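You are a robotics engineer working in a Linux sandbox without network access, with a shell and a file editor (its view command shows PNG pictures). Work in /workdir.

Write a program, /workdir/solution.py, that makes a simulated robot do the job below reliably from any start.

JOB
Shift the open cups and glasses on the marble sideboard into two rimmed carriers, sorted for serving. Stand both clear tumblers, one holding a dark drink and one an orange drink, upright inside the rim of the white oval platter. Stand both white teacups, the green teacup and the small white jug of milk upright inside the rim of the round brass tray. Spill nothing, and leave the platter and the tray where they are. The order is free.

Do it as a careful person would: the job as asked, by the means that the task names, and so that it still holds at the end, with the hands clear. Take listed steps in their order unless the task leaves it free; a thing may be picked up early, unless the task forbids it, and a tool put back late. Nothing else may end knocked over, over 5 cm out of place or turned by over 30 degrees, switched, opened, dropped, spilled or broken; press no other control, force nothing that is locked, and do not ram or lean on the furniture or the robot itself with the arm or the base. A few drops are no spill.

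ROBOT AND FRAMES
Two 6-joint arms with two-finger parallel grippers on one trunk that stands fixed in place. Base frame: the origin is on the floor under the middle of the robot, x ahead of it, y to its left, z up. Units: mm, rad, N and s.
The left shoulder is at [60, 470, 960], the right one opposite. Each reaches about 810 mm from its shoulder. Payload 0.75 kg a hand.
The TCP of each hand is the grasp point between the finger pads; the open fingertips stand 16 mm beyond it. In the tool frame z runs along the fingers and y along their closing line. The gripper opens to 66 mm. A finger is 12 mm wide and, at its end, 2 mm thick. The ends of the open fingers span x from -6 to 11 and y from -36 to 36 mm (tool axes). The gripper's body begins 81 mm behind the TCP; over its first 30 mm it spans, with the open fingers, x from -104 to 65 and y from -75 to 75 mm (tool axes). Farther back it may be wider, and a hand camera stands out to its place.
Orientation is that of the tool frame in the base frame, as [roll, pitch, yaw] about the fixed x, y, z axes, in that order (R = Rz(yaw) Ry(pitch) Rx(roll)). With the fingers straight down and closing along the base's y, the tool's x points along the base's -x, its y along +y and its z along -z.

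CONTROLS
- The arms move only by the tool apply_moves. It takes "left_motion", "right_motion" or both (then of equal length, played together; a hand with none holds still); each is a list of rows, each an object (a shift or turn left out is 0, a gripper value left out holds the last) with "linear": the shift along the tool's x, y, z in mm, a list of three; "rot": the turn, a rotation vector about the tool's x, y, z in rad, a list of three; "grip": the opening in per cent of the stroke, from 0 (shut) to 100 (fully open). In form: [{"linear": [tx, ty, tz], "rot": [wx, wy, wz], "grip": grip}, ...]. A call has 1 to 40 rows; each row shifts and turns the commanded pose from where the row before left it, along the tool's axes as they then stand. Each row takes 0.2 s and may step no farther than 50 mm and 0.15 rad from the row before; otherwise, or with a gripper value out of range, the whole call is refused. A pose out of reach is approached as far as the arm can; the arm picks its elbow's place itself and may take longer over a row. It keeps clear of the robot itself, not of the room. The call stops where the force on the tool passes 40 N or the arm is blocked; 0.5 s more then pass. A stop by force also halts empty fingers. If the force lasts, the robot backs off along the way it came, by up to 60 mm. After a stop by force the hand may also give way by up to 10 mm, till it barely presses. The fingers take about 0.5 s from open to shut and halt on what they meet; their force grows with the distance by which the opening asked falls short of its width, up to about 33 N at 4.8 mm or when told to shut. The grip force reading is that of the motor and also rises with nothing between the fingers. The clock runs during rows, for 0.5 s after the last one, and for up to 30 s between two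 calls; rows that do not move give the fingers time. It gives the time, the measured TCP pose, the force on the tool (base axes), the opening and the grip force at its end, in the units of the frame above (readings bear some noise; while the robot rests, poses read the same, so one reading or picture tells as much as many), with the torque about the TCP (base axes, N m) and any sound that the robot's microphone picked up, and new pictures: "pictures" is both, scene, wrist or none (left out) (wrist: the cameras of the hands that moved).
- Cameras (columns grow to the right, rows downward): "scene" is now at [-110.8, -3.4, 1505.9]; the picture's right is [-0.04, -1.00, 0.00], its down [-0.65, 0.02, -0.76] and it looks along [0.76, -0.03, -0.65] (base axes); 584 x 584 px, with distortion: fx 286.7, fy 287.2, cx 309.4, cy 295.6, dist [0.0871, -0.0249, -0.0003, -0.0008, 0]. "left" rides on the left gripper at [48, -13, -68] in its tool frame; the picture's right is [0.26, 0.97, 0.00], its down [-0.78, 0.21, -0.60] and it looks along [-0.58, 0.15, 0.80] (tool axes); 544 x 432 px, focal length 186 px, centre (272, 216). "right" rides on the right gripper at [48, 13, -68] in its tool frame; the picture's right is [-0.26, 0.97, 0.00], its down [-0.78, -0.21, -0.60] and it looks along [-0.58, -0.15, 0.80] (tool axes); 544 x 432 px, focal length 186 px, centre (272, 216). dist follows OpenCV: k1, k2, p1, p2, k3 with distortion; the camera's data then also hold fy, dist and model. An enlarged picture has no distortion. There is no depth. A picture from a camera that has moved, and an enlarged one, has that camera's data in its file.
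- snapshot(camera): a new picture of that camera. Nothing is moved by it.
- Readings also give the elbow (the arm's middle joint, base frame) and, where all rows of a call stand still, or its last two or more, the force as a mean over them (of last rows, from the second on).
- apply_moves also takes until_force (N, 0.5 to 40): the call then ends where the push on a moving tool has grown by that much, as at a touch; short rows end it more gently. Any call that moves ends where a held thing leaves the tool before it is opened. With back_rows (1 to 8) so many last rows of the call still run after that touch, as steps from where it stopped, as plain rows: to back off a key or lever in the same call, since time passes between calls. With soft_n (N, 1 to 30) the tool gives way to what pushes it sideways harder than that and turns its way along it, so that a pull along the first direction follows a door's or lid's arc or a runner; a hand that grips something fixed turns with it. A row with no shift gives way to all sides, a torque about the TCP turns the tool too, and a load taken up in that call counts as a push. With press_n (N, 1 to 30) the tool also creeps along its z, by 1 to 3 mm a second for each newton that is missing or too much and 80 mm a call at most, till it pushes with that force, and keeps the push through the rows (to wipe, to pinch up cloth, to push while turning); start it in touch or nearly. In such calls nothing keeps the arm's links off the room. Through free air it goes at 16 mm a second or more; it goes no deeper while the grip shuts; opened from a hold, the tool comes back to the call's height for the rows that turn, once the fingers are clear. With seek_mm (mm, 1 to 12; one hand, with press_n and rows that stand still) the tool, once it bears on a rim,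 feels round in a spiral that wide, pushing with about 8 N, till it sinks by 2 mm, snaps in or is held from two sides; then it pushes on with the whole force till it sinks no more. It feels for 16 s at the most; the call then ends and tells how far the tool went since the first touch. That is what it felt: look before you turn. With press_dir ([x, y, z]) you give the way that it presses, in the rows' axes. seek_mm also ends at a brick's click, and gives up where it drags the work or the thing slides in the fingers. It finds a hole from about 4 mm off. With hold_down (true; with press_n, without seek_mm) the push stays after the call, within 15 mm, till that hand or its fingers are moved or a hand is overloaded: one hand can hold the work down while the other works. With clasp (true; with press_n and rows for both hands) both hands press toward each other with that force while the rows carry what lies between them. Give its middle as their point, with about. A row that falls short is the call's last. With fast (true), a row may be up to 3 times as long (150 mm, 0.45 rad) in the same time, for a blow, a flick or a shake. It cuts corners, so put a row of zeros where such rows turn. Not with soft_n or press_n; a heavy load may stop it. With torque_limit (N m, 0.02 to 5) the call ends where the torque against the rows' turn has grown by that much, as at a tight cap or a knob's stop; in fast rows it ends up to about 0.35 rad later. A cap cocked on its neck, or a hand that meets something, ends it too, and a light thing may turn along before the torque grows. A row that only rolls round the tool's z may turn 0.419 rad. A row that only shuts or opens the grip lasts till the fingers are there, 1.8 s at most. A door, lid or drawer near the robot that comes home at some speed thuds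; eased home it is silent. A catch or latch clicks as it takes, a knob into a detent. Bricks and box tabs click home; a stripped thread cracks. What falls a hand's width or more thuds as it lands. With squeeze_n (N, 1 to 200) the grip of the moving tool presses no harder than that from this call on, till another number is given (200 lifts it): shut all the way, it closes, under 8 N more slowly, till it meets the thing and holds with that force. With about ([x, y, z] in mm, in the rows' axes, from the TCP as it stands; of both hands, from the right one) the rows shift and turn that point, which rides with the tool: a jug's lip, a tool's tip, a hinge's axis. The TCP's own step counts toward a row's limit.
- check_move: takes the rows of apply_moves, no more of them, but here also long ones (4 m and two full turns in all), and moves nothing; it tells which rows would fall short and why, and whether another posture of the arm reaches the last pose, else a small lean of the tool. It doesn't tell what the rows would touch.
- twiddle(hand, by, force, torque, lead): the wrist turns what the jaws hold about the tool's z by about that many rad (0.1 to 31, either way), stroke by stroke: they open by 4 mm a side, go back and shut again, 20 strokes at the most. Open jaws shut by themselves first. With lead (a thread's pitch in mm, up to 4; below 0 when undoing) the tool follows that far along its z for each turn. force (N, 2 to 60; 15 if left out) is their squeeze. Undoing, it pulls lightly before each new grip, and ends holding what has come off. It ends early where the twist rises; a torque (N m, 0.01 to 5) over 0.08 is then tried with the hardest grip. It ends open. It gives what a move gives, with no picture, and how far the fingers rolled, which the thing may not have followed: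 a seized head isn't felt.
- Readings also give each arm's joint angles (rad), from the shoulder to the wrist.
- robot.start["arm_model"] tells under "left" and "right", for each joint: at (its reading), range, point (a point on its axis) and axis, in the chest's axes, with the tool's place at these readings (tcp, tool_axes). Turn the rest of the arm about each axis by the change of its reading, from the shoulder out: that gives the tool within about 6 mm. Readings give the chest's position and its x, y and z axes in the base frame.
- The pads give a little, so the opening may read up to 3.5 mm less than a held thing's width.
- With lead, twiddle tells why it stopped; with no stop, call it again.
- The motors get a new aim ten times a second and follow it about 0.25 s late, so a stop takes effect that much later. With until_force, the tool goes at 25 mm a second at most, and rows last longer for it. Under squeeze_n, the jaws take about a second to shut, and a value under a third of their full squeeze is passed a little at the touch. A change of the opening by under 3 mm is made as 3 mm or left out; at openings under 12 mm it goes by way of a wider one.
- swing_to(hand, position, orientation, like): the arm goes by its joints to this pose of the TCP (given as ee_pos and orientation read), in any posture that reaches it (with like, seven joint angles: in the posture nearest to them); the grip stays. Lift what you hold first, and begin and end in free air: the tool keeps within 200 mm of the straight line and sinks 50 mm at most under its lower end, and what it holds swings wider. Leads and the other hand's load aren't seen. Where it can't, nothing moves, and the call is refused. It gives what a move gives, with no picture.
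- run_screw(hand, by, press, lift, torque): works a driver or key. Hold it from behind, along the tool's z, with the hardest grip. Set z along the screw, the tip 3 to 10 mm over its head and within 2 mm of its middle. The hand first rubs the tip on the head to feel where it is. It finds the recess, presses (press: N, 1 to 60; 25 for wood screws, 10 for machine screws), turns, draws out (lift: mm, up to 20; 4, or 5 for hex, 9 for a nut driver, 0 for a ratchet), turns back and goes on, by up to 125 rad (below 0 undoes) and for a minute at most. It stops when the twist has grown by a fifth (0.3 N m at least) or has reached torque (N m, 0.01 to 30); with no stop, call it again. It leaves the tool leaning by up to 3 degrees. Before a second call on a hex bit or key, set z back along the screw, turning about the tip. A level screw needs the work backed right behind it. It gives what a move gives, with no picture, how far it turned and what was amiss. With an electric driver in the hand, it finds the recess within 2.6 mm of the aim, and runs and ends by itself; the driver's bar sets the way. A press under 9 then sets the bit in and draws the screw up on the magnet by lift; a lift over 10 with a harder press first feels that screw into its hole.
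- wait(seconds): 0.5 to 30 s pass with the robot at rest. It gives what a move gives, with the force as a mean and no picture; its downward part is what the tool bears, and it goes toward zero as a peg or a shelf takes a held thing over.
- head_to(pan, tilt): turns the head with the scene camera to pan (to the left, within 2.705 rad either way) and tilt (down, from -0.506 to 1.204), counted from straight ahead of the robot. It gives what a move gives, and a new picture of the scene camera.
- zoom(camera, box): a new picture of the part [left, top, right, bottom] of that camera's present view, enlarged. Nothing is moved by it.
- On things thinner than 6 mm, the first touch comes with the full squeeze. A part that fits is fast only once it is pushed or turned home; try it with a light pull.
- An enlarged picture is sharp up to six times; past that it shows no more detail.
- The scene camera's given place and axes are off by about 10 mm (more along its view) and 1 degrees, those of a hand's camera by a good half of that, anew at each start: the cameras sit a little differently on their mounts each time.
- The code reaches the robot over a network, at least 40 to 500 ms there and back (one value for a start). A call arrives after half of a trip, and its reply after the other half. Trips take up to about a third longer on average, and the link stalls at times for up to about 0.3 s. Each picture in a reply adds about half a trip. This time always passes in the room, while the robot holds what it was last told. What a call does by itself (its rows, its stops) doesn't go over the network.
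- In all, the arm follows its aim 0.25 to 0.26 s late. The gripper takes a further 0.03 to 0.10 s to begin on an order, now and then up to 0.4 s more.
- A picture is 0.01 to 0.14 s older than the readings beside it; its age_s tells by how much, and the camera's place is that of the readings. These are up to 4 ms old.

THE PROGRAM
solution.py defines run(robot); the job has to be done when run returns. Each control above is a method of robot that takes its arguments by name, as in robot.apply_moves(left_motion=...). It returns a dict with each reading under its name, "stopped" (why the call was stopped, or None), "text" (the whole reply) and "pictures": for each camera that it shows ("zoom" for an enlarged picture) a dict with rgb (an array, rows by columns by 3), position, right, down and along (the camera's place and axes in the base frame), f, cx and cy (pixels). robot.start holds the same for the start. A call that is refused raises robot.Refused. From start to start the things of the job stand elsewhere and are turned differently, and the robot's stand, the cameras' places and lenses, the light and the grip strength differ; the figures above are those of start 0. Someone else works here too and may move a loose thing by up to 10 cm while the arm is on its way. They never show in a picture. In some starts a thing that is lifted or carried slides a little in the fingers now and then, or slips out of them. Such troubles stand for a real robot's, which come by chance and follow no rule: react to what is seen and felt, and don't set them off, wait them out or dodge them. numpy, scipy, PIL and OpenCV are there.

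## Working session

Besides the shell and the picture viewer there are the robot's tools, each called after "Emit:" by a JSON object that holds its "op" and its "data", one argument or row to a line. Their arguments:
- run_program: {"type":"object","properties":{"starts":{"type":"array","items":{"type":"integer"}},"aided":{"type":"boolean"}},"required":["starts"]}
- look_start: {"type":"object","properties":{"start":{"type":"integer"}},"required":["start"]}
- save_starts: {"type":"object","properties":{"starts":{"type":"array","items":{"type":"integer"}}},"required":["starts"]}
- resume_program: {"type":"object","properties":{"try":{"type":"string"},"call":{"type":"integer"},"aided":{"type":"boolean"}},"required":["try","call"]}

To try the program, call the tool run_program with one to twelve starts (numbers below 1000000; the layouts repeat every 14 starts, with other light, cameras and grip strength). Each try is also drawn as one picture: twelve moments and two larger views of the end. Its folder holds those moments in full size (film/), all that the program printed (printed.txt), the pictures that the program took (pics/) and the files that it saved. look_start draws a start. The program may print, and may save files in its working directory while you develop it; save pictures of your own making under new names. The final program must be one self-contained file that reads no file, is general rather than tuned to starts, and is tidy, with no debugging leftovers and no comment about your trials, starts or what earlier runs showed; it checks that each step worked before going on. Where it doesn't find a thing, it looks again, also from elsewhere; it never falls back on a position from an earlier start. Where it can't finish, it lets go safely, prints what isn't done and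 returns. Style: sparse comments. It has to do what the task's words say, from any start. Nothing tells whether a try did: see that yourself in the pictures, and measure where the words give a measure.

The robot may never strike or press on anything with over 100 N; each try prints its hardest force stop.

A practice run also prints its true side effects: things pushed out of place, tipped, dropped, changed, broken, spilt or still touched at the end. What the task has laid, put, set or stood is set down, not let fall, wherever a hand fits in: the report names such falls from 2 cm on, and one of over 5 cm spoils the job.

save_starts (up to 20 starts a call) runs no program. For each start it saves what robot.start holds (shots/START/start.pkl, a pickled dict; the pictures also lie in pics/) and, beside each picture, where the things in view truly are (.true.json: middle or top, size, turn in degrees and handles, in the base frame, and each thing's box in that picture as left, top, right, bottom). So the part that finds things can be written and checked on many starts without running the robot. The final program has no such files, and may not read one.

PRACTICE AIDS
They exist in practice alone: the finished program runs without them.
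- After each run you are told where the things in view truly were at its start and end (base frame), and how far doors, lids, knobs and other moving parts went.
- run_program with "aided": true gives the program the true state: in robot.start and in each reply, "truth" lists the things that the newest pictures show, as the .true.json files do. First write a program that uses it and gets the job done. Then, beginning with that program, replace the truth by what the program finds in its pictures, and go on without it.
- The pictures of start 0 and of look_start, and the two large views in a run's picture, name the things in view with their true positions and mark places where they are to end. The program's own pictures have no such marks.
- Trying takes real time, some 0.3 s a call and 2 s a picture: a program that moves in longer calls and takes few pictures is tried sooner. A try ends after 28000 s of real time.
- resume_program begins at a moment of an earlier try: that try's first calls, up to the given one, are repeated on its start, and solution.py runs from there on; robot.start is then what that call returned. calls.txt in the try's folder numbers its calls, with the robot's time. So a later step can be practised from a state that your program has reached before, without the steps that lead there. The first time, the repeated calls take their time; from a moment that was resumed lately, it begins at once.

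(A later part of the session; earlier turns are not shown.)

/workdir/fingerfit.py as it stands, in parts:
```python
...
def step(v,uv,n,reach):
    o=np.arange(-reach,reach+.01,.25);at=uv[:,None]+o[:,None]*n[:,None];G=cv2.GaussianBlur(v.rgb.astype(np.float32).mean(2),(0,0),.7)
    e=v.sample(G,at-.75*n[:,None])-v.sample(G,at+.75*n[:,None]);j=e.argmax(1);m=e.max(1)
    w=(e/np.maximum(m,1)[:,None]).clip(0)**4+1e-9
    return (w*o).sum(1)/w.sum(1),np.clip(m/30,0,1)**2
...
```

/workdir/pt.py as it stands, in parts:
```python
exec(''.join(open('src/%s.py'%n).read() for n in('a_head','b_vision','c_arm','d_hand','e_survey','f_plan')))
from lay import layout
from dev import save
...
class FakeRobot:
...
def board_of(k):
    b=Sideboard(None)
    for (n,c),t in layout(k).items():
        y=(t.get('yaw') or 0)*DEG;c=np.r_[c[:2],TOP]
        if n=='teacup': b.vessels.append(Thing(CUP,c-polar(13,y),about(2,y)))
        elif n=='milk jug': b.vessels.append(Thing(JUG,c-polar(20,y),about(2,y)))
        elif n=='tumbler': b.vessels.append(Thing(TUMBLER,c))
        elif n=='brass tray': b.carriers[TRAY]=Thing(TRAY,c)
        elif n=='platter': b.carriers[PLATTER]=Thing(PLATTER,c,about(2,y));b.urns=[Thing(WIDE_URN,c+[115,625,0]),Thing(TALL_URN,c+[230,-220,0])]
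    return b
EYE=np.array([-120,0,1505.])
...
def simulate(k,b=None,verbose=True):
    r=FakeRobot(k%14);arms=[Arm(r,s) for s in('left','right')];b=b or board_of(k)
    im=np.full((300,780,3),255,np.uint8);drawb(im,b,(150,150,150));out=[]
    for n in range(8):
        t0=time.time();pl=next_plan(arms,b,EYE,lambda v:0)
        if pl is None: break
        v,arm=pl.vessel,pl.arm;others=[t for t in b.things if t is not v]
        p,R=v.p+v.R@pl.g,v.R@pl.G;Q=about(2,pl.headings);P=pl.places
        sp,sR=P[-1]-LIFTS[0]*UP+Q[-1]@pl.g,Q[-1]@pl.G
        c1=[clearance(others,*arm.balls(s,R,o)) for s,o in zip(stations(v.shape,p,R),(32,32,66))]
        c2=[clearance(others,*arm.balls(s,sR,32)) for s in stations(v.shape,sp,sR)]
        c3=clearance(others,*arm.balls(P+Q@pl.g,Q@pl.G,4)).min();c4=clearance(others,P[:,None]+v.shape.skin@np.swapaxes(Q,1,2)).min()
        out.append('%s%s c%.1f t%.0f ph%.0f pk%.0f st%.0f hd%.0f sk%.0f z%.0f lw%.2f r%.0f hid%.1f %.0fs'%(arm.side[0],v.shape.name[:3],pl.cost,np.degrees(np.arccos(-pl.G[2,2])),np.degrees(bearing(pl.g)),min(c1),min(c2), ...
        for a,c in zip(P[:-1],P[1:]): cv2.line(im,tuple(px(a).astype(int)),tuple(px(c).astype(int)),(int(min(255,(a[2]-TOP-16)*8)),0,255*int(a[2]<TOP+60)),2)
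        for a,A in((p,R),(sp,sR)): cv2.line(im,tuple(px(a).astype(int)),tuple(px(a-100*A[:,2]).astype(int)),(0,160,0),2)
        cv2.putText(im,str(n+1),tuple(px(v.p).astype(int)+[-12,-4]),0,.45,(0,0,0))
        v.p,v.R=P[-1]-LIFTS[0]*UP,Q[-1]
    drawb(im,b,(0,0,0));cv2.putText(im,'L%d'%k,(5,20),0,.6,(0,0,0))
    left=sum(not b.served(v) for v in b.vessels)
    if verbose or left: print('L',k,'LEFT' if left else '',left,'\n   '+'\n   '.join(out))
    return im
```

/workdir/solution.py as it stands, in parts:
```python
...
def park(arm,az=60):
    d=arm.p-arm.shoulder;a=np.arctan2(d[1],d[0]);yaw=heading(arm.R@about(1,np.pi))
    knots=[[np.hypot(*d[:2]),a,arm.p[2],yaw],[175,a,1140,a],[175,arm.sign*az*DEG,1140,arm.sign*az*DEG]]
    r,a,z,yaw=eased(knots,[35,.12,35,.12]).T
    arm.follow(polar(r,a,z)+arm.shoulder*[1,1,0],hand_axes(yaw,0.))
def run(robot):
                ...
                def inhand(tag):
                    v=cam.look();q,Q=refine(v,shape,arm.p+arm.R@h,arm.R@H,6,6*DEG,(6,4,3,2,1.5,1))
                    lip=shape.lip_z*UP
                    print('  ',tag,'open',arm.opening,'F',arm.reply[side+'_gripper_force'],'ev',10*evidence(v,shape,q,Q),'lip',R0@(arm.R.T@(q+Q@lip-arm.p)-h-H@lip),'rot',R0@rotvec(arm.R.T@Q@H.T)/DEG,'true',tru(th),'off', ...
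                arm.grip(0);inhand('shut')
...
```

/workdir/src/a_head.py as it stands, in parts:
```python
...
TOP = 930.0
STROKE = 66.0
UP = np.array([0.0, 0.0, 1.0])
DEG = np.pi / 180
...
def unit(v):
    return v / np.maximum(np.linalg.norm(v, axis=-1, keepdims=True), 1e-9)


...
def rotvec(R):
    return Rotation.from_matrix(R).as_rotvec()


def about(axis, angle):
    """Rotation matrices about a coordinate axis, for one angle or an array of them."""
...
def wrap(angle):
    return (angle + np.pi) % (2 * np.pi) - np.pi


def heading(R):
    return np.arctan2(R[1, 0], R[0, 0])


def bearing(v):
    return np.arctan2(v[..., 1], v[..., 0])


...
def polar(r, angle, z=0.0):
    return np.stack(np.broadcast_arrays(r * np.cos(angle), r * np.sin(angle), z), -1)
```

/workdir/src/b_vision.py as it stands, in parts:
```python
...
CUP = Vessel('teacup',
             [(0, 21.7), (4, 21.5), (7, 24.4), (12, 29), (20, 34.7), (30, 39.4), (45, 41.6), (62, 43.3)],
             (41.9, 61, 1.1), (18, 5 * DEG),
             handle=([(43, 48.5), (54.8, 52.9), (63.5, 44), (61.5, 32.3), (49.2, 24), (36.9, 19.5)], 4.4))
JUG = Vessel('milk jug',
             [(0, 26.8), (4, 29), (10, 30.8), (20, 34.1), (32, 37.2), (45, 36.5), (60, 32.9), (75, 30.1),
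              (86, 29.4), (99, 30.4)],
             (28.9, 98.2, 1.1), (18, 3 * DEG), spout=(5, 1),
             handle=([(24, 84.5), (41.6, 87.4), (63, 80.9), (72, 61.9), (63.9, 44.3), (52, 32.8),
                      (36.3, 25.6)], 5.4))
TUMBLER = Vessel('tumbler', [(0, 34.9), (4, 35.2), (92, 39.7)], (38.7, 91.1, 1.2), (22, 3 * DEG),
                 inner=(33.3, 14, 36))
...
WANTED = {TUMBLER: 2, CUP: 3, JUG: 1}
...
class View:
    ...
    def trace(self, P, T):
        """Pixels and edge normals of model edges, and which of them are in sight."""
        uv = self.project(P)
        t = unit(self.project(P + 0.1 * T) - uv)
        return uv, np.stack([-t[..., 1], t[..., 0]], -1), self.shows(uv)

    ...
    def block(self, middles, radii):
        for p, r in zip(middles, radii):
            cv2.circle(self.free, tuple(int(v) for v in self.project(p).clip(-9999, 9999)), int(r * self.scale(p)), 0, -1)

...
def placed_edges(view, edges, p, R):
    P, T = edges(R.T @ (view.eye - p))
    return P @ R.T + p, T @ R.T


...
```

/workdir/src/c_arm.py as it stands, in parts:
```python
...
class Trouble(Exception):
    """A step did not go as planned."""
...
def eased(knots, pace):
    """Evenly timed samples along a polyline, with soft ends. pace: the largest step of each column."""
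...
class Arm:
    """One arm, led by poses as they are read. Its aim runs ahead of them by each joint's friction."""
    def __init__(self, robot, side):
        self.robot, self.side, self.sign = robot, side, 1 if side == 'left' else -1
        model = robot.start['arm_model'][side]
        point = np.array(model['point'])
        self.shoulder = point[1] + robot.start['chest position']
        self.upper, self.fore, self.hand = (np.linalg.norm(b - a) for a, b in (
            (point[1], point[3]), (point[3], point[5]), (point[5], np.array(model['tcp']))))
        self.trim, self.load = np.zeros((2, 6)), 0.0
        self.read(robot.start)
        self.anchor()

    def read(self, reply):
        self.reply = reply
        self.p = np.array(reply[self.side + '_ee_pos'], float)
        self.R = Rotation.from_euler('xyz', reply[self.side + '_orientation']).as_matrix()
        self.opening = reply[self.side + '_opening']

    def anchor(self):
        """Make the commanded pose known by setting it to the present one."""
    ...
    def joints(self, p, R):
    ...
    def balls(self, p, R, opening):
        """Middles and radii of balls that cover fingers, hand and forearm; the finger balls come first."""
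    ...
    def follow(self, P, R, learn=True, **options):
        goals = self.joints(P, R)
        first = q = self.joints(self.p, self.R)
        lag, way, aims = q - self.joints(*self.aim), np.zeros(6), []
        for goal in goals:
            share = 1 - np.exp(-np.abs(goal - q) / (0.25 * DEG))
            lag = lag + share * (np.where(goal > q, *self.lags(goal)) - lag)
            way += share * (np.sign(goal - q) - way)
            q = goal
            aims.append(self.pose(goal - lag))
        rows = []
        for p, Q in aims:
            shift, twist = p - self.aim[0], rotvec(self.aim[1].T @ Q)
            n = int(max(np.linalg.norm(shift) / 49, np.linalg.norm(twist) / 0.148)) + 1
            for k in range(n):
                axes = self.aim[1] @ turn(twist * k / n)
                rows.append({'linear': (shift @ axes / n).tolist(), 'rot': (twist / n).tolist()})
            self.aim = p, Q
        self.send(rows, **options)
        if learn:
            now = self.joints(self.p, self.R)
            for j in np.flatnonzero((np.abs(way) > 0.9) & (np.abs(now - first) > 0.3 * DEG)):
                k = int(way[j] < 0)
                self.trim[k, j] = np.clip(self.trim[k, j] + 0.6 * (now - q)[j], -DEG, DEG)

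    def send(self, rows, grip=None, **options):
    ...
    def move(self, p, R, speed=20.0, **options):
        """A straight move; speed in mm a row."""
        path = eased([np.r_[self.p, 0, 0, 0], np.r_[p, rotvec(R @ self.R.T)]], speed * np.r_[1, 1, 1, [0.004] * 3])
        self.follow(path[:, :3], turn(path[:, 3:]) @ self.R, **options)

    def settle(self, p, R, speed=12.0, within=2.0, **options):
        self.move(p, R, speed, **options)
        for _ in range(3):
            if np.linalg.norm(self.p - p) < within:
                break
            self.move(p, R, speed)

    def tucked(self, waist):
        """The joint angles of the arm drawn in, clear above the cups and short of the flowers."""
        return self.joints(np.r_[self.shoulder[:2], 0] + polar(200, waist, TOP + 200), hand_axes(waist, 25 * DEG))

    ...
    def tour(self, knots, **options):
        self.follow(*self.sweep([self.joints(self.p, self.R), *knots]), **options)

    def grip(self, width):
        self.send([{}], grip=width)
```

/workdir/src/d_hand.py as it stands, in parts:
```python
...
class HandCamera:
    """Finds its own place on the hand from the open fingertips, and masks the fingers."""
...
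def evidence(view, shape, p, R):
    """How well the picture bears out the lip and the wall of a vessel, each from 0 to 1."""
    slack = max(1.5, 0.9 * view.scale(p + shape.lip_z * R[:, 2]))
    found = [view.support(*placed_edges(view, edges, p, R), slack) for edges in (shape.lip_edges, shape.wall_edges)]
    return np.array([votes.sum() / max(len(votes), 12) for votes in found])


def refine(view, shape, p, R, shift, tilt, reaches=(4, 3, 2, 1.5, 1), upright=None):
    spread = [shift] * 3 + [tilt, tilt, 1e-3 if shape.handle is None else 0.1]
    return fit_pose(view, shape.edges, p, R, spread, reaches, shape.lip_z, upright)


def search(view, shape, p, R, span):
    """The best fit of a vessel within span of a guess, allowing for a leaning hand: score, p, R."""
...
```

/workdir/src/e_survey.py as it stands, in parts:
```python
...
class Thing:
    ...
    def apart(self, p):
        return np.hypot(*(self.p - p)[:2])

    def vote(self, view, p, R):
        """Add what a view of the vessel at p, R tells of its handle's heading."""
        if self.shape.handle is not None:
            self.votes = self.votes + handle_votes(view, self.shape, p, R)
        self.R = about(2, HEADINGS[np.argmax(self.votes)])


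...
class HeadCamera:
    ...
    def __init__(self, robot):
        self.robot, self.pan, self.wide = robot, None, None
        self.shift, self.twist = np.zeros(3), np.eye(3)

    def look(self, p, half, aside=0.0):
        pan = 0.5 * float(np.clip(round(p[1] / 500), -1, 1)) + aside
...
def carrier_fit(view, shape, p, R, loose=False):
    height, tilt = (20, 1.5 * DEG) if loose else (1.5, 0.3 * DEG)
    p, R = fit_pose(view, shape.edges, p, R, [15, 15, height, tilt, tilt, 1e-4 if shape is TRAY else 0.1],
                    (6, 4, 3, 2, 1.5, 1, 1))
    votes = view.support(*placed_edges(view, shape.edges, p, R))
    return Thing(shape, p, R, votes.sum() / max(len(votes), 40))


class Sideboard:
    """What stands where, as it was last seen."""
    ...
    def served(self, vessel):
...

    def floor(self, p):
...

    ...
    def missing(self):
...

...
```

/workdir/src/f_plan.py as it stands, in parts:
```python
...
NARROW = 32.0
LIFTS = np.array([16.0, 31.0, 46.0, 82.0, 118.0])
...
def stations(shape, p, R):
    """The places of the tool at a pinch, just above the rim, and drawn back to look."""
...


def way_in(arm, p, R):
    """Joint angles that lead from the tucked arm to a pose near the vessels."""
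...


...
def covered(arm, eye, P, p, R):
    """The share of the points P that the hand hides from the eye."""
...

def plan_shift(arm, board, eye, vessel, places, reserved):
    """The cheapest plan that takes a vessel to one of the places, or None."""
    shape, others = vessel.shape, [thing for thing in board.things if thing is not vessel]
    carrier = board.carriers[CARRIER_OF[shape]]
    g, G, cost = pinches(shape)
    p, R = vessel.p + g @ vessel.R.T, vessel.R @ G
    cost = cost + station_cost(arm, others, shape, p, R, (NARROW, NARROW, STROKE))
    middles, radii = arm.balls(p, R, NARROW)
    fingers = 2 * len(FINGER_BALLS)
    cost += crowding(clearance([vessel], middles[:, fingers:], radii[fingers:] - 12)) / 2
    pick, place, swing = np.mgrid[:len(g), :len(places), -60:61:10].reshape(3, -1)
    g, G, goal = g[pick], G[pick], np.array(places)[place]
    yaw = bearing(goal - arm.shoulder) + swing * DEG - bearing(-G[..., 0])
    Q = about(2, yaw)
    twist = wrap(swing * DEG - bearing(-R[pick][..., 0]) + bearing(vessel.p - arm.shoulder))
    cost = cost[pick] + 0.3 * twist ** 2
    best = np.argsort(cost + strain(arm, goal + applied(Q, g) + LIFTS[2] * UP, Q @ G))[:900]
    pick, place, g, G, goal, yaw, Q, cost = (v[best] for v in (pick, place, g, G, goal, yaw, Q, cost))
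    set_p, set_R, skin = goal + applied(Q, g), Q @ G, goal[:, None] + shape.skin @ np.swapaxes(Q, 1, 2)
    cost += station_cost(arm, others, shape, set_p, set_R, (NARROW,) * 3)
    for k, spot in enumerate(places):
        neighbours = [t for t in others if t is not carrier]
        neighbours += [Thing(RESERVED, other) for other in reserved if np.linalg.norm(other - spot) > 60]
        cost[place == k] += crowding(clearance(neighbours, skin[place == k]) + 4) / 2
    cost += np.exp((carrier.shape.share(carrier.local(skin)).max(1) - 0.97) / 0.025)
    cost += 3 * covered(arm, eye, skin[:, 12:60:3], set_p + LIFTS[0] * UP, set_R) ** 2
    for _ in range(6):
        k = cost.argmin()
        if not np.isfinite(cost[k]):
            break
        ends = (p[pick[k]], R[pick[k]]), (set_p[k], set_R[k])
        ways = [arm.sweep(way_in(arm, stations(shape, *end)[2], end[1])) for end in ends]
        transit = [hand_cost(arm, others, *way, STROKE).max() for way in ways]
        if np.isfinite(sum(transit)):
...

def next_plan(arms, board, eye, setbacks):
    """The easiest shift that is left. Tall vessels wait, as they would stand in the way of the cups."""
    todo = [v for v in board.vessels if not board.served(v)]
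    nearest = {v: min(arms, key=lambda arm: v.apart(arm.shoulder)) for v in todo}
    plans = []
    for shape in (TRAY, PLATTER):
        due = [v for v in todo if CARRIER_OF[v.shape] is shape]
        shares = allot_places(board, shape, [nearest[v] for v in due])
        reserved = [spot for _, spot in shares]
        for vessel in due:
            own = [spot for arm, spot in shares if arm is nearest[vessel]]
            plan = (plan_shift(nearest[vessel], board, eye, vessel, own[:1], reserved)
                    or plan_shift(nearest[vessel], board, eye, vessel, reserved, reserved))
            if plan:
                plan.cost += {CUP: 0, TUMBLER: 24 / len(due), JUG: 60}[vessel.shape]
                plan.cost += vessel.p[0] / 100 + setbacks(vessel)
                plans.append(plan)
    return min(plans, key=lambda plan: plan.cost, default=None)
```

View /tmp/m.png

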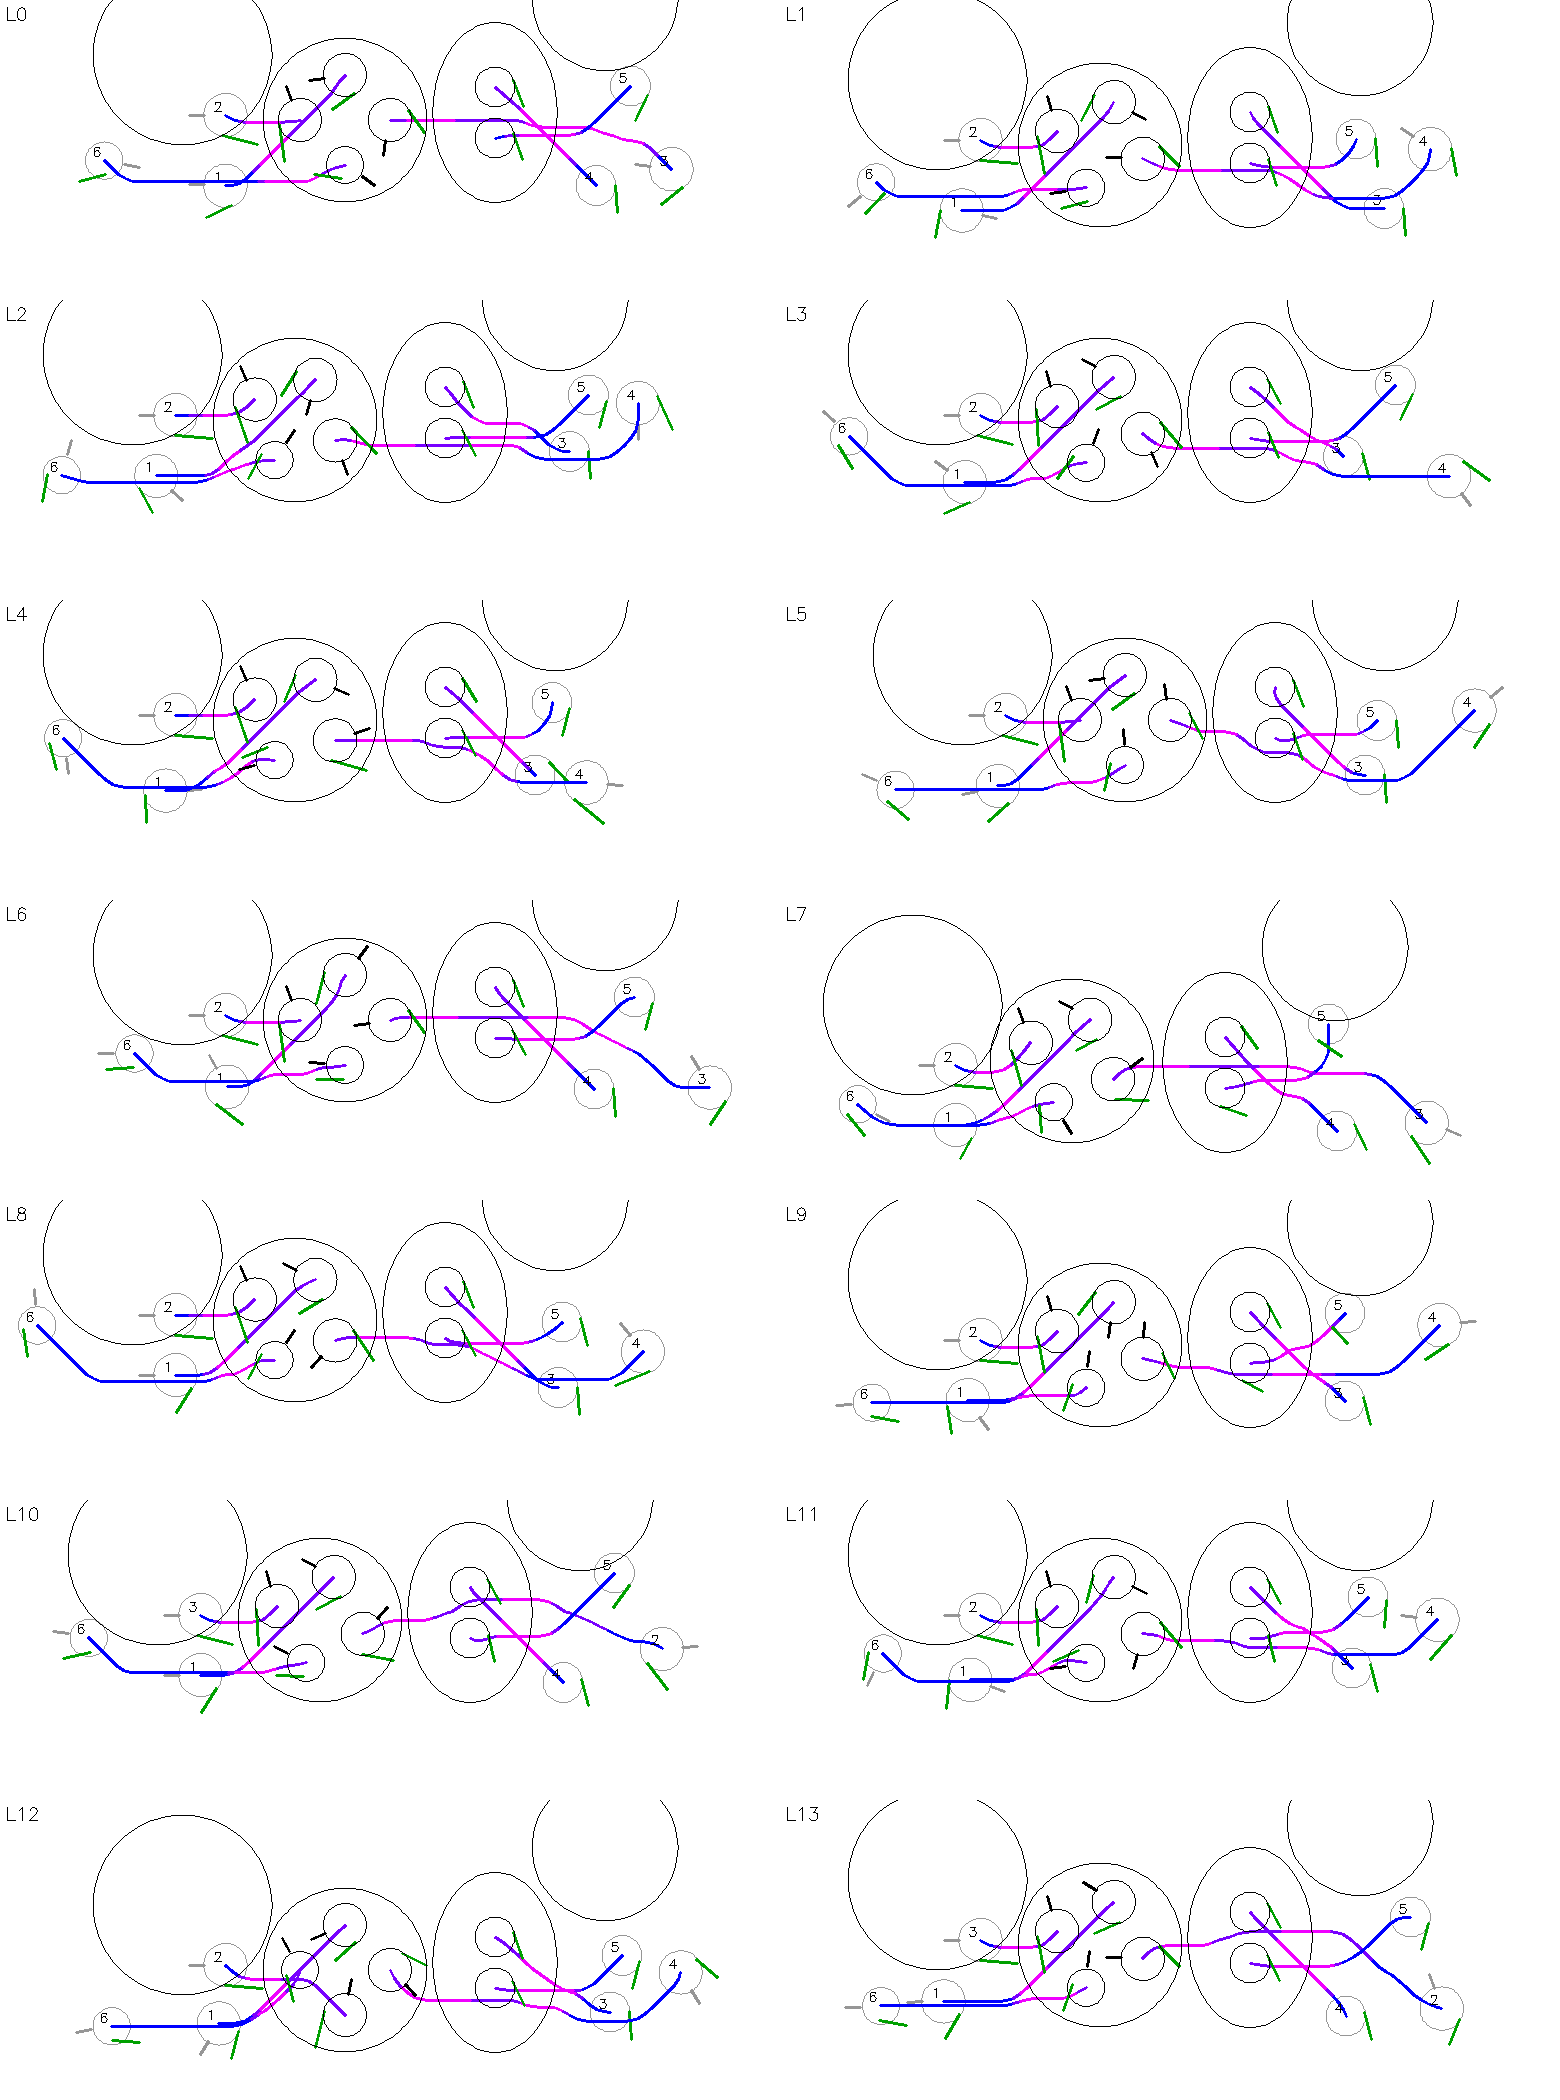

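```bash
cd /workdir && python3 - <<'EOF'
s=open('/workdir/src/f_plan.py').read()
s=s.replace("TUMBLER: 24 / len(due), JUG: 60}","TUMBLER: 25 * (len(due) == 1), JUG: 60}")
s=s.replace("vessel.p[0] / 100 + setbacks(vessel)","vessel.p[0] / 100")
s=s.replace("def plan_shift(arm, board, eye, vessel, places, reserved):","def plan_shift(arm, board, vessel, places, reserved, failed):")
s=s.replace("def next_plan(arms, board, eye, setbacks):","def next_plan(arms, board, failed):")
s=s.replace("board, eye, vessel, own[:1], reserved)","board, vessel, own[:1], reserved, failed)").replace("board, eye, vessel, reserved, reserved)","board, vessel, reserved, reserved, failed)")
s=s.replace("covered(arm, eye, skin","covered(arm, board.head.eye, skin")
s=s.replace('''    middles, radii = arm.balls(p, R, NARROW)
    fingers''','''    cost += sum(4.0 * (np.linalg.norm(p - spot, axis=1) < 20) for spot in failed)
    middles, radii = arm.balls(p, R, NARROW)
    fingers''')
open('/workdir/src/f_plan.py','w').write(s)
s=open('/workdir/src/e_survey.py').read()
s=s.replace('''        self.shift, self.twist = np.zeros(3), np.eye(3)
''','''        self.shift, self.twist = np.zeros(3), np.eye(3)
        self.eye = np.array(robot.start['pictures']['scene']['position'], float)
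''')
open('/workdir/src/e_survey.py','w').write(s)
s=open('/workdir/src/c_arm.py').read()
s=s.replace('''        self.trim, self.load = np.zeros((2, 6)), 0.0
        self.read(robot.start)
        self.anchor()
''','''        self.trim, self.load, self.offset = np.zeros((2, 6)), 0.0, np.zeros(3)
        self.read(robot.start)
        self.aim = self.p, self.R
''')
s=s.replace('''        self.send(rows, **options)
''','''        self.send(rows, **options)
        note('follow', self.side, self.load, 'miss', self.p - P[-1], 'q', goals[-1] / DEG, 'dq*10', 10 * (self.joints(self.p, self.R) - q) / DEG, 'way', way, 'F', self.reply[self.side + '_force'], self.reply['clock'])  #dbg
''')
s=s.replace('''    def grip(self, width):''','''    def park(self, **options):
        self.tour([self.tucked(self.joints(self.p, self.R)[0]), self.tucked(self.sign * 60 * DEG)], **options)

    def nudge(self, shift):
        self.aim = self.aim[0] + shift, self.aim[1]
        self.send([{'linear': (shift @ self.aim[1]).tolist()}])

    def grip(self, width):''')
open('/workdir/src/c_arm.py','w').write(s)
s=open('/workdir/pt.py').read()
s=s.replace("next_plan(arms,b,EYE,lambda v:0)","next_plan(arms,b,[])").replace("Sideboard(None)","Sideboard(FakeRobot(k))")
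s=s.replace("from lay import","note=lambda *a:None\nfrom lay import")
open('/workdir/pt.py','w').write(s)
EOF
cat > src/g_shift.py <<'EOF'


# ---------------------------------------------------------------- shifting

class Shift:
    """Carries out a plan. p, R is the vessel's pose as the arm reads it; h, H is its pose in the hand."""

    def __init__(self, plan, camera, board):
        self.plan, self.camera, self.board = plan, camera, board
        self.arm, self.vessel, self.shape = plan.arm, plan.vessel, plan.vessel.shape
        self.p, self.R = self.vessel.p + self.arm.offset, self.vessel.R
        self.h = self.H = None

    def station(self, k):
        R = self.R @ self.plan.G
        return stations(self.shape, self.p + self.R @ self.plan.g, R)[k], R

    def holding(self):
        return 1.0 < self.arm.opening < 13

    def head_view(self, p, half):
        view = self.board.head.look(p, half)
        middles, radii = self.arm.balls(self.arm.p, self.arm.R, self.arm.opening)
        view.block(middles - self.arm.offset, radii + 3)
        return view

    def check_surroundings(self):
        """Make sure that what stands near the way is still where it was seen."""
        for thing in [*self.board.carriers.values(), *self.board.vessels]:
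            if np.linalg.norm(self.plan.places - thing.p, axis=1).min() > thing.shape.span + 130:
                continue
            view = self.head_view(thing.p + 40 * UP, thing.shape.span + 60)
            if view.trace(*placed_edges(view, thing.shape.edges, thing.p, thing.R))[2].mean() < 0.6:
                continue
            if thing.shape in WANTED:
                p, R = refine(view, thing.shape, thing.p, thing.R, 5, DEG)
                still = evidence(view, thing.shape, p, R).mean() > 0.3
                note('check', thing.shape.name, p - thing.p, 10 * evidence(view, thing.shape, p, R))  #dbg
            else:
                fit = carrier_fit(view, thing.shape, thing.p, thing.R)
                p, still = fit.p, fit.score > 0.35
                note('check', thing.shape.name, p - thing.p, fit.score)  #dbg
            if not still or thing.apart(p) > 10:
                raise Trouble(f'the {thing.shape.name} has been moved')

    def approach(self):
        arm, vessel = self.arm, self.vessel
        arm.tour(way_in(arm, *self.station(2)), grip=STROKE)
        view = self.camera.look()
        score, p, R = search(view, self.shape, self.p, self.R, 35)
        note('hover', score, 'off', p - vessel.p, 'vs expected', p - self.p, 'lean', rotvec(R @ self.R.T) / DEG)  #dbg
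        if score < 0.5:
            raise Trouble(f'the {self.shape.name} is not where it was')
        off = np.linalg.norm(p - self.p)
        if off > 26:
            arm.offset = arm.offset + 10 * unit(p - self.p)
            raise Trouble(f'the {self.shape.name} is {off:.0f} mm from where it was')
        vessel.vote(view, p, R)
        if abs(wrap(heading(vessel.R) - heading(self.R))) > 20 * DEG:
            raise Trouble(f'the handle of the {self.shape.name} points elsewhere')
        self.p, self.R, arm.offset = p, R, p - vessel.p

    def sight(self, shift):
        view = self.camera.look()
        p, R = refine(view, self.shape, self.p, self.R, shift, 2 * DEG)
        note('sight', 10 * evidence(view, self.shape, p, R), p - self.p, rotvec(R @ self.R.T) / DEG)  #dbg
        if evidence(view, self.shape, p, R).mean() < 0.35:
            raise Trouble(f'the {self.shape.name} is no longer under the fingers')
        self.p, self.R = p, R

    def pinch(self):
        arm = self.arm
        arm.settle(*self.station(1), within=3, grip=NARROW)
        self.sight(6)
        for _ in range(3):
            arm.settle(*self.station(0), speed=8, within=1.5)
            self.sight(4)
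            note('miss', (self.station(0)[0] - arm.p) @ arm.R)  #dbg
            if np.all(np.abs((self.station(0)[0] - arm.p) @ arm.R) < (4, 2.5, 3.5)):
                break
        self.h, self.H = (self.p - arm.p) @ arm.R, arm.R.T @ self.R
        arm.offset = self.p - self.vessel.p
        arm.grip(0)
        note('shut', arm.opening, arm.reply[arm.side + '_gripper_force'])  #dbg
        if not self.holding():
            raise Trouble(f'the fingers did not shut on the wall of the {self.shape.name}')
        arm.load = 1.0

    def hang(self):
        """See how the vessel hangs in the fingers now."""
        arm = self.arm
        if not self.holding():
            raise Trouble(f'the {self.shape.name} slipped out of the fingers')
        view, p, R = self.camera.look(), arm.p + arm.R @ self.h, arm.R @ self.H
        q, Q = refine(view, self.shape, p, R, 6, 6 * DEG, (6, 4, 3, 2, 1.5, 1))
        score = evidence(view, self.shape, q, Q) @ [0.65, 0.35]
        if score < 0.5:
            score, q, Q = max((score, q, Q), search(view, self.shape, p, R, 20), key=lambda found: found[0])
        note('hang', score, 'foot', q - p, 'rot', rotvec(Q @ R.T) / DEG, 'open', arm.opening, truth(self))  #dbg
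        if score > 0.4:
            self.h, self.H = (q - arm.p) @ arm.R, arm.R.T @ Q

    def hand_poses(self, places, headings):
        R = about(2, headings - self.plan.headings[0]) @ self.R @ self.H.T
        return places + self.arm.offset - R @ self.h, R

    def hold_at(self, place, yaw, within):
        self.arm.settle(*self.hand_poses(place, yaw), speed=8, within=within)

    def carry(self, places, headings):
        """Follow a route in legs, and after each see to the hang of the vessel."""
        length = np.r_[0, np.linalg.norm(np.diff(places, axis=0), axis=1).cumsum()]
        legs = int(length[-1] / 220) + 1
        stops = np.searchsorted(length, np.linspace(0, length[-1], legs + 1) - 1e-6)
        for a, b in zip(stops[:-1], stops[1:]):
            path = eased(np.c_[places, headings][a:b + 1], [22, 22, 12, 0.08])
            self.arm.follow(*self.hand_poses(path[:, :3], path[:, 3]))
            self.hang()
            self.steer(places[b], headings[b])

    def steer(self, place, yaw):
        """See with the head camera where the vessel truly hangs, and bring it to its place."""
        arm = self.arm
        p, R = arm.p + arm.R @ self.h - arm.offset, about(2, yaw)
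        view = self.head_view(p + 40 * UP, 100)
        score, q, Q = search(view, self.shape, p, R, 25)
        seen = view.trace(*placed_edges(view, self.shape.lip_edges, q, Q))[2].mean()
        note('steer', score, 'seen', seen, 'expected', p, 'err', q - p, 'lean', rotvec(Q @ R.T) / DEG, truth(self))  #dbg
        if score > 0.5 and seen > 0.4 and np.linalg.norm(q - p) < 30:
            arm.offset = arm.offset - (q - p)
        if np.linalg.norm(self.hand_poses(place, yaw)[0] - arm.p) > 3:
            self.hold_at(place, yaw, 3)

    def set_down(self, place, yaw):
        """Lower the vessel until the hand sinks no more, and let go."""
        arm = self.arm
        arm.move(*self.hand_poses(place + 3 * UP, yaw), speed=6, learn=False)
        for _ in range(7):
            z = arm.p[2]
            arm.nudge(-4 * UP)
            note('down', (arm.p + arm.R @ self.h - arm.offset - place), arm.p[2] - z, arm.reply[arm.side + '_force'])  #dbg
            if z - arm.p[2] < 1.3 and (arm.p + arm.R @ self.h - arm.offset - place)[2] < 6:
                break
        arm.nudge(3 * UP)
        arm.grip(NARROW)
        arm.load = 0.0

    def withdraw(self):
        arm = self.arm
        if arm.opening < NARROW - 3:
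            arm.grip(NARROW)
        arm.load = 0.0
        _, above, back = stations(self.shape, arm.p, arm.R)
        R = arm.R
        if arm.p[2] < TOP + self.shape.height + 25:
            arm.move(above, R, 10)
            arm.move(back, R, 15)
        arm.tour([*way_in(arm, arm.p, arm.R)[-2::-1], arm.tucked(arm.sign * 60 * DEG)])

    def perform(self):
        places, headings = self.plan.places, self.plan.headings
        self.approach()
        self.check_surroundings()
        self.pinch()
        self.hold_at(places[0], headings[0], 3)
        self.hang()
        self.carry(places, headings)
        self.set_down(places[-1] - LIFTS[0] * UP, headings[-1])

    def put_back(self):
        """After trouble with the vessel still in hand: take it back the way it came."""
        places, headings = self.plan.places, self.plan.headings
        k = np.linalg.norm(places - (self.arm.p + self.arm.R @ self.h - self.arm.offset), axis=1).argmin()
        try:
            self.hold_at(places[k], headings[k], 4)
            if k:
                self.carry(places[k::-1], headings[k::-1])
            k = 0
        finally:
            here = self.arm.p + self.arm.R @ self.h - self.arm.offset
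            self.set_down(np.r_[here[:2], self.board.floor(here)], headings[k])


def attempt(step):
    try:
        step()
        return True
    except Trouble as trouble:
        print(trouble)
        note('TROUBLE', trouble)  #dbg
        return False


def run(robot):
    arms = [Arm(robot, side) for side in ('left', 'right')]
    cameras = {arm: HandCamera(arm) for arm in arms}
    board, failed = Sideboard(robot), []
    for arm in arms:
        arm.anchor()
        arm.park()
    for _ in range(14):
        if not attempt(board.survey):
            break
        note('SURVEY', [(t.shape.name, t.p.round().tolist(), round(heading(t.R) / DEG), round(float(t.score), 2)) for t in board.things])  #dbg
        plan = next_plan(arms, board, failed)
        if plan is None:
            break
        shift = Shift(plan, cameras[plan.arm], board)
        note('PLAN', plan.arm.side, plan.vessel.shape.name, plan.vessel.p, '->', plan.places[-1], 'cost', plan.cost, 'tilt', np.arccos(-plan.G[2, 2]) / DEG, 'phi', bearing(plan.g) / DEG)  #dbg
        if not attempt(shift.perform):
            failed.append(plan.vessel.p + plan.vessel.R @ plan.g)
            if plan.arm.load and shift.holding():
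                attempt(shift.put_back)
        if not any(attempt(shift.withdraw) for _ in range(3)):
            break
    undone = [v.shape.name for v in board.vessels if not board.served(v)]
    if undone or board.missing():
        print('Not done. Not shifted:', undone, 'Not found:', [shape.name for shape in board.missing()])
    else:
        print('All six vessels stand on their carriers.')
EOF
cat > src/z_debug.py <<'EOF'


np.set_printoptions(precision=1, suppress=True, linewidth=250)
_log = open('log.txt', 'w')
def note(*a):
    print(*[('%.2f' % v if isinstance(v, (float, np.floating)) else v) for v in a], file=_log, flush=True)
def truth(shift):
    if 'truth' not in shift.arm.robot.start: return ''
    t = shift.arm.robot.snapshot(camera=shift.arm.side)['truth']
    t = t['things'] if isinstance(t, dict) else t
    t = [x for x in t if x['name'] == shift.shape.name]
    if not t: return ''
    x = min(t, key=lambda x: np.linalg.norm(np.array(x['centre'][:2]) - shift.arm.p[:2]))
    back = {CUP: 13, JUG: 20, TUMBLER: 0}[shift.shape]
    return 'TRUE', (np.array(x['centre']) - polar(back, (x['yaw'] or 0) * DEG) - shift.shape.height / 2 * UP), x['tilt']
EOF
cat > build.sh <<'EOF'
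#!/bin/bash
S="src/a_head.py src/b_vision.py src/c_arm.py src/d_hand.py src/e_survey.py src/f_plan.py src/g_shift.py"
if [ "$1" = final ]; then cat $S | grep -v '#dbg$' > solution.py; else cat $S src/z_debug.py "$@" > solution.py; fi
python3 -m py_compile solution.py && wc -l solution.py
EOF
./build.sh
```

```text
1260 solution.py
```

Emit:
{"op": "run_program", "data": {
  "starts": [3],
  "aided": true
}}

```text
start 3: the program ran to its end; ended at 502 s after 356 calls; force stops 0; side effects: none; picture: runs/010_start3/film.png
truly, at the start (base frame, mm): tumbler middle [590.0, -451.0, 976.0], turned 153.0 degrees; platter top [535.0, -160.0, 936.0], turned 0.0 degrees; tumbler middle [447.0, -347.0, 976.0], turned -172.0 degrees; teacup middle [397.0, -566.0, 961.0], turned -143.0 degrees; brass tray top [520.0, 140.0, 933.0], turned -90.0 degrees; teacup middle [403.0, 421.0, 961.0], turned 55.0 degrees; teacup middle [530.0, 392.0, 961.0], turned 90.0 degrees; milk jug middle [501.0, 656.0, 980.0], turned 46.0 degrees; brass tray middle [520.0, 140.0, 943.0], turned -90.0 degrees; silk daisy middle [547.0, 407.0, 1181.0], turned -90.0 degrees; silk marigold middle [588.0, 369.0, 1181.0], turned -90.0 degrees; candle drawer ring middle [352.0, -645.0, 832.0], turned to 0.0 degrees (shut 0.0, open 120.0); drawer key middle [365.0, 90.0, 842.0], turned to -0.0 degrees (shut 0.0, open 90.0); silk marigold middle [570.0, 394.0, 1212.0], turned -90.0 degrees; silk marigold middle [546.0, 459.0, 1181.0], turned -90.0 degrees; silk marigold middle [609.0, 358.0, 1205.0], turned -90.0 degrees
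truly, at the end (base frame, mm): tumbler middle [485.0, -159.0, 982.0], turned -166.0 degrees; platter top [535.0, -160.0, 936.0], turned 0.0 degrees; tumbler middle [580.0, -161.0, 982.0], turned -159.0 degrees; teacup middle [491.0, 47.0, 965.0], turned -144.0 degrees; teacup middle [612.0, 127.0, 965.0], turned 51.0 degrees; teacup middle [548.0, 228.0, 965.0], turned 20.0 degrees; milk jug middle [450.0, 151.0, 984.0], turned -15.0 degrees; candle drawer ring middle [352.0, -645.0, 832.0], turned to 0.0 degrees (shut 0.0, open 120.0); silk marigold middle [551.0, 531.0, 1183.0], turned -90.0 degrees; silk marigold middle [546.0, 459.0, 1181.0], turned -90.0 degrees; linen drawer ring middle [352.0, 845.0, 832.0], turned to 0.0 degrees (shut 0.0, open 120.0); silk marigold middle [545.0, 486.0, 1219.0], turned -90.0 degrees; silk marigold middle [583.0, 564.0, 1183.0], turned -90.0 degrees; silk marigold middle [572.0, 537.0, 1217.0], turned -90.0 degrees; silk daisy middle [547.0, 407.0, 1181.0], turned -90.0 degrees; silver drawer ring middle [352.0, 385.0, 832.0], turned to 0.0 degrees (shut 0.0, open 120.0)
truly, parts that move: candle drawer ring turns from 0 (shut) to 120 (open) degrees: 0 at the start, 0 to 0 on the way, 0 at the end; drawer key turns from 0 (shut) to 90 (open) degrees: -0 at the start, -0 to -0 on the way, -0 at the end; linen drawer ring turns from 0 (shut) to 120 (open) degrees: 0 at the start, 0 to 0 on the way, 0 at the end; silver drawer ring turns from 0 (shut) to 120 (open) degrees: 0 at the start, 0 to 0 on the way, 0 at the end; silver drawer slides from 0 (shut) to 400 (open) mm: 0 at the start, 0 to 0 on the way, 0 at the end; candle drawer slides from 0 (shut) to 400 (open) mm: 0 at the start, 0 to 0 on the way, 0 at the end;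 linen drawer slides from 0 (shut) to 400 (open) mm: 0 at the start, 0 to 0 on the way, 0 at the end
All six vessels stand on their carriers.
```

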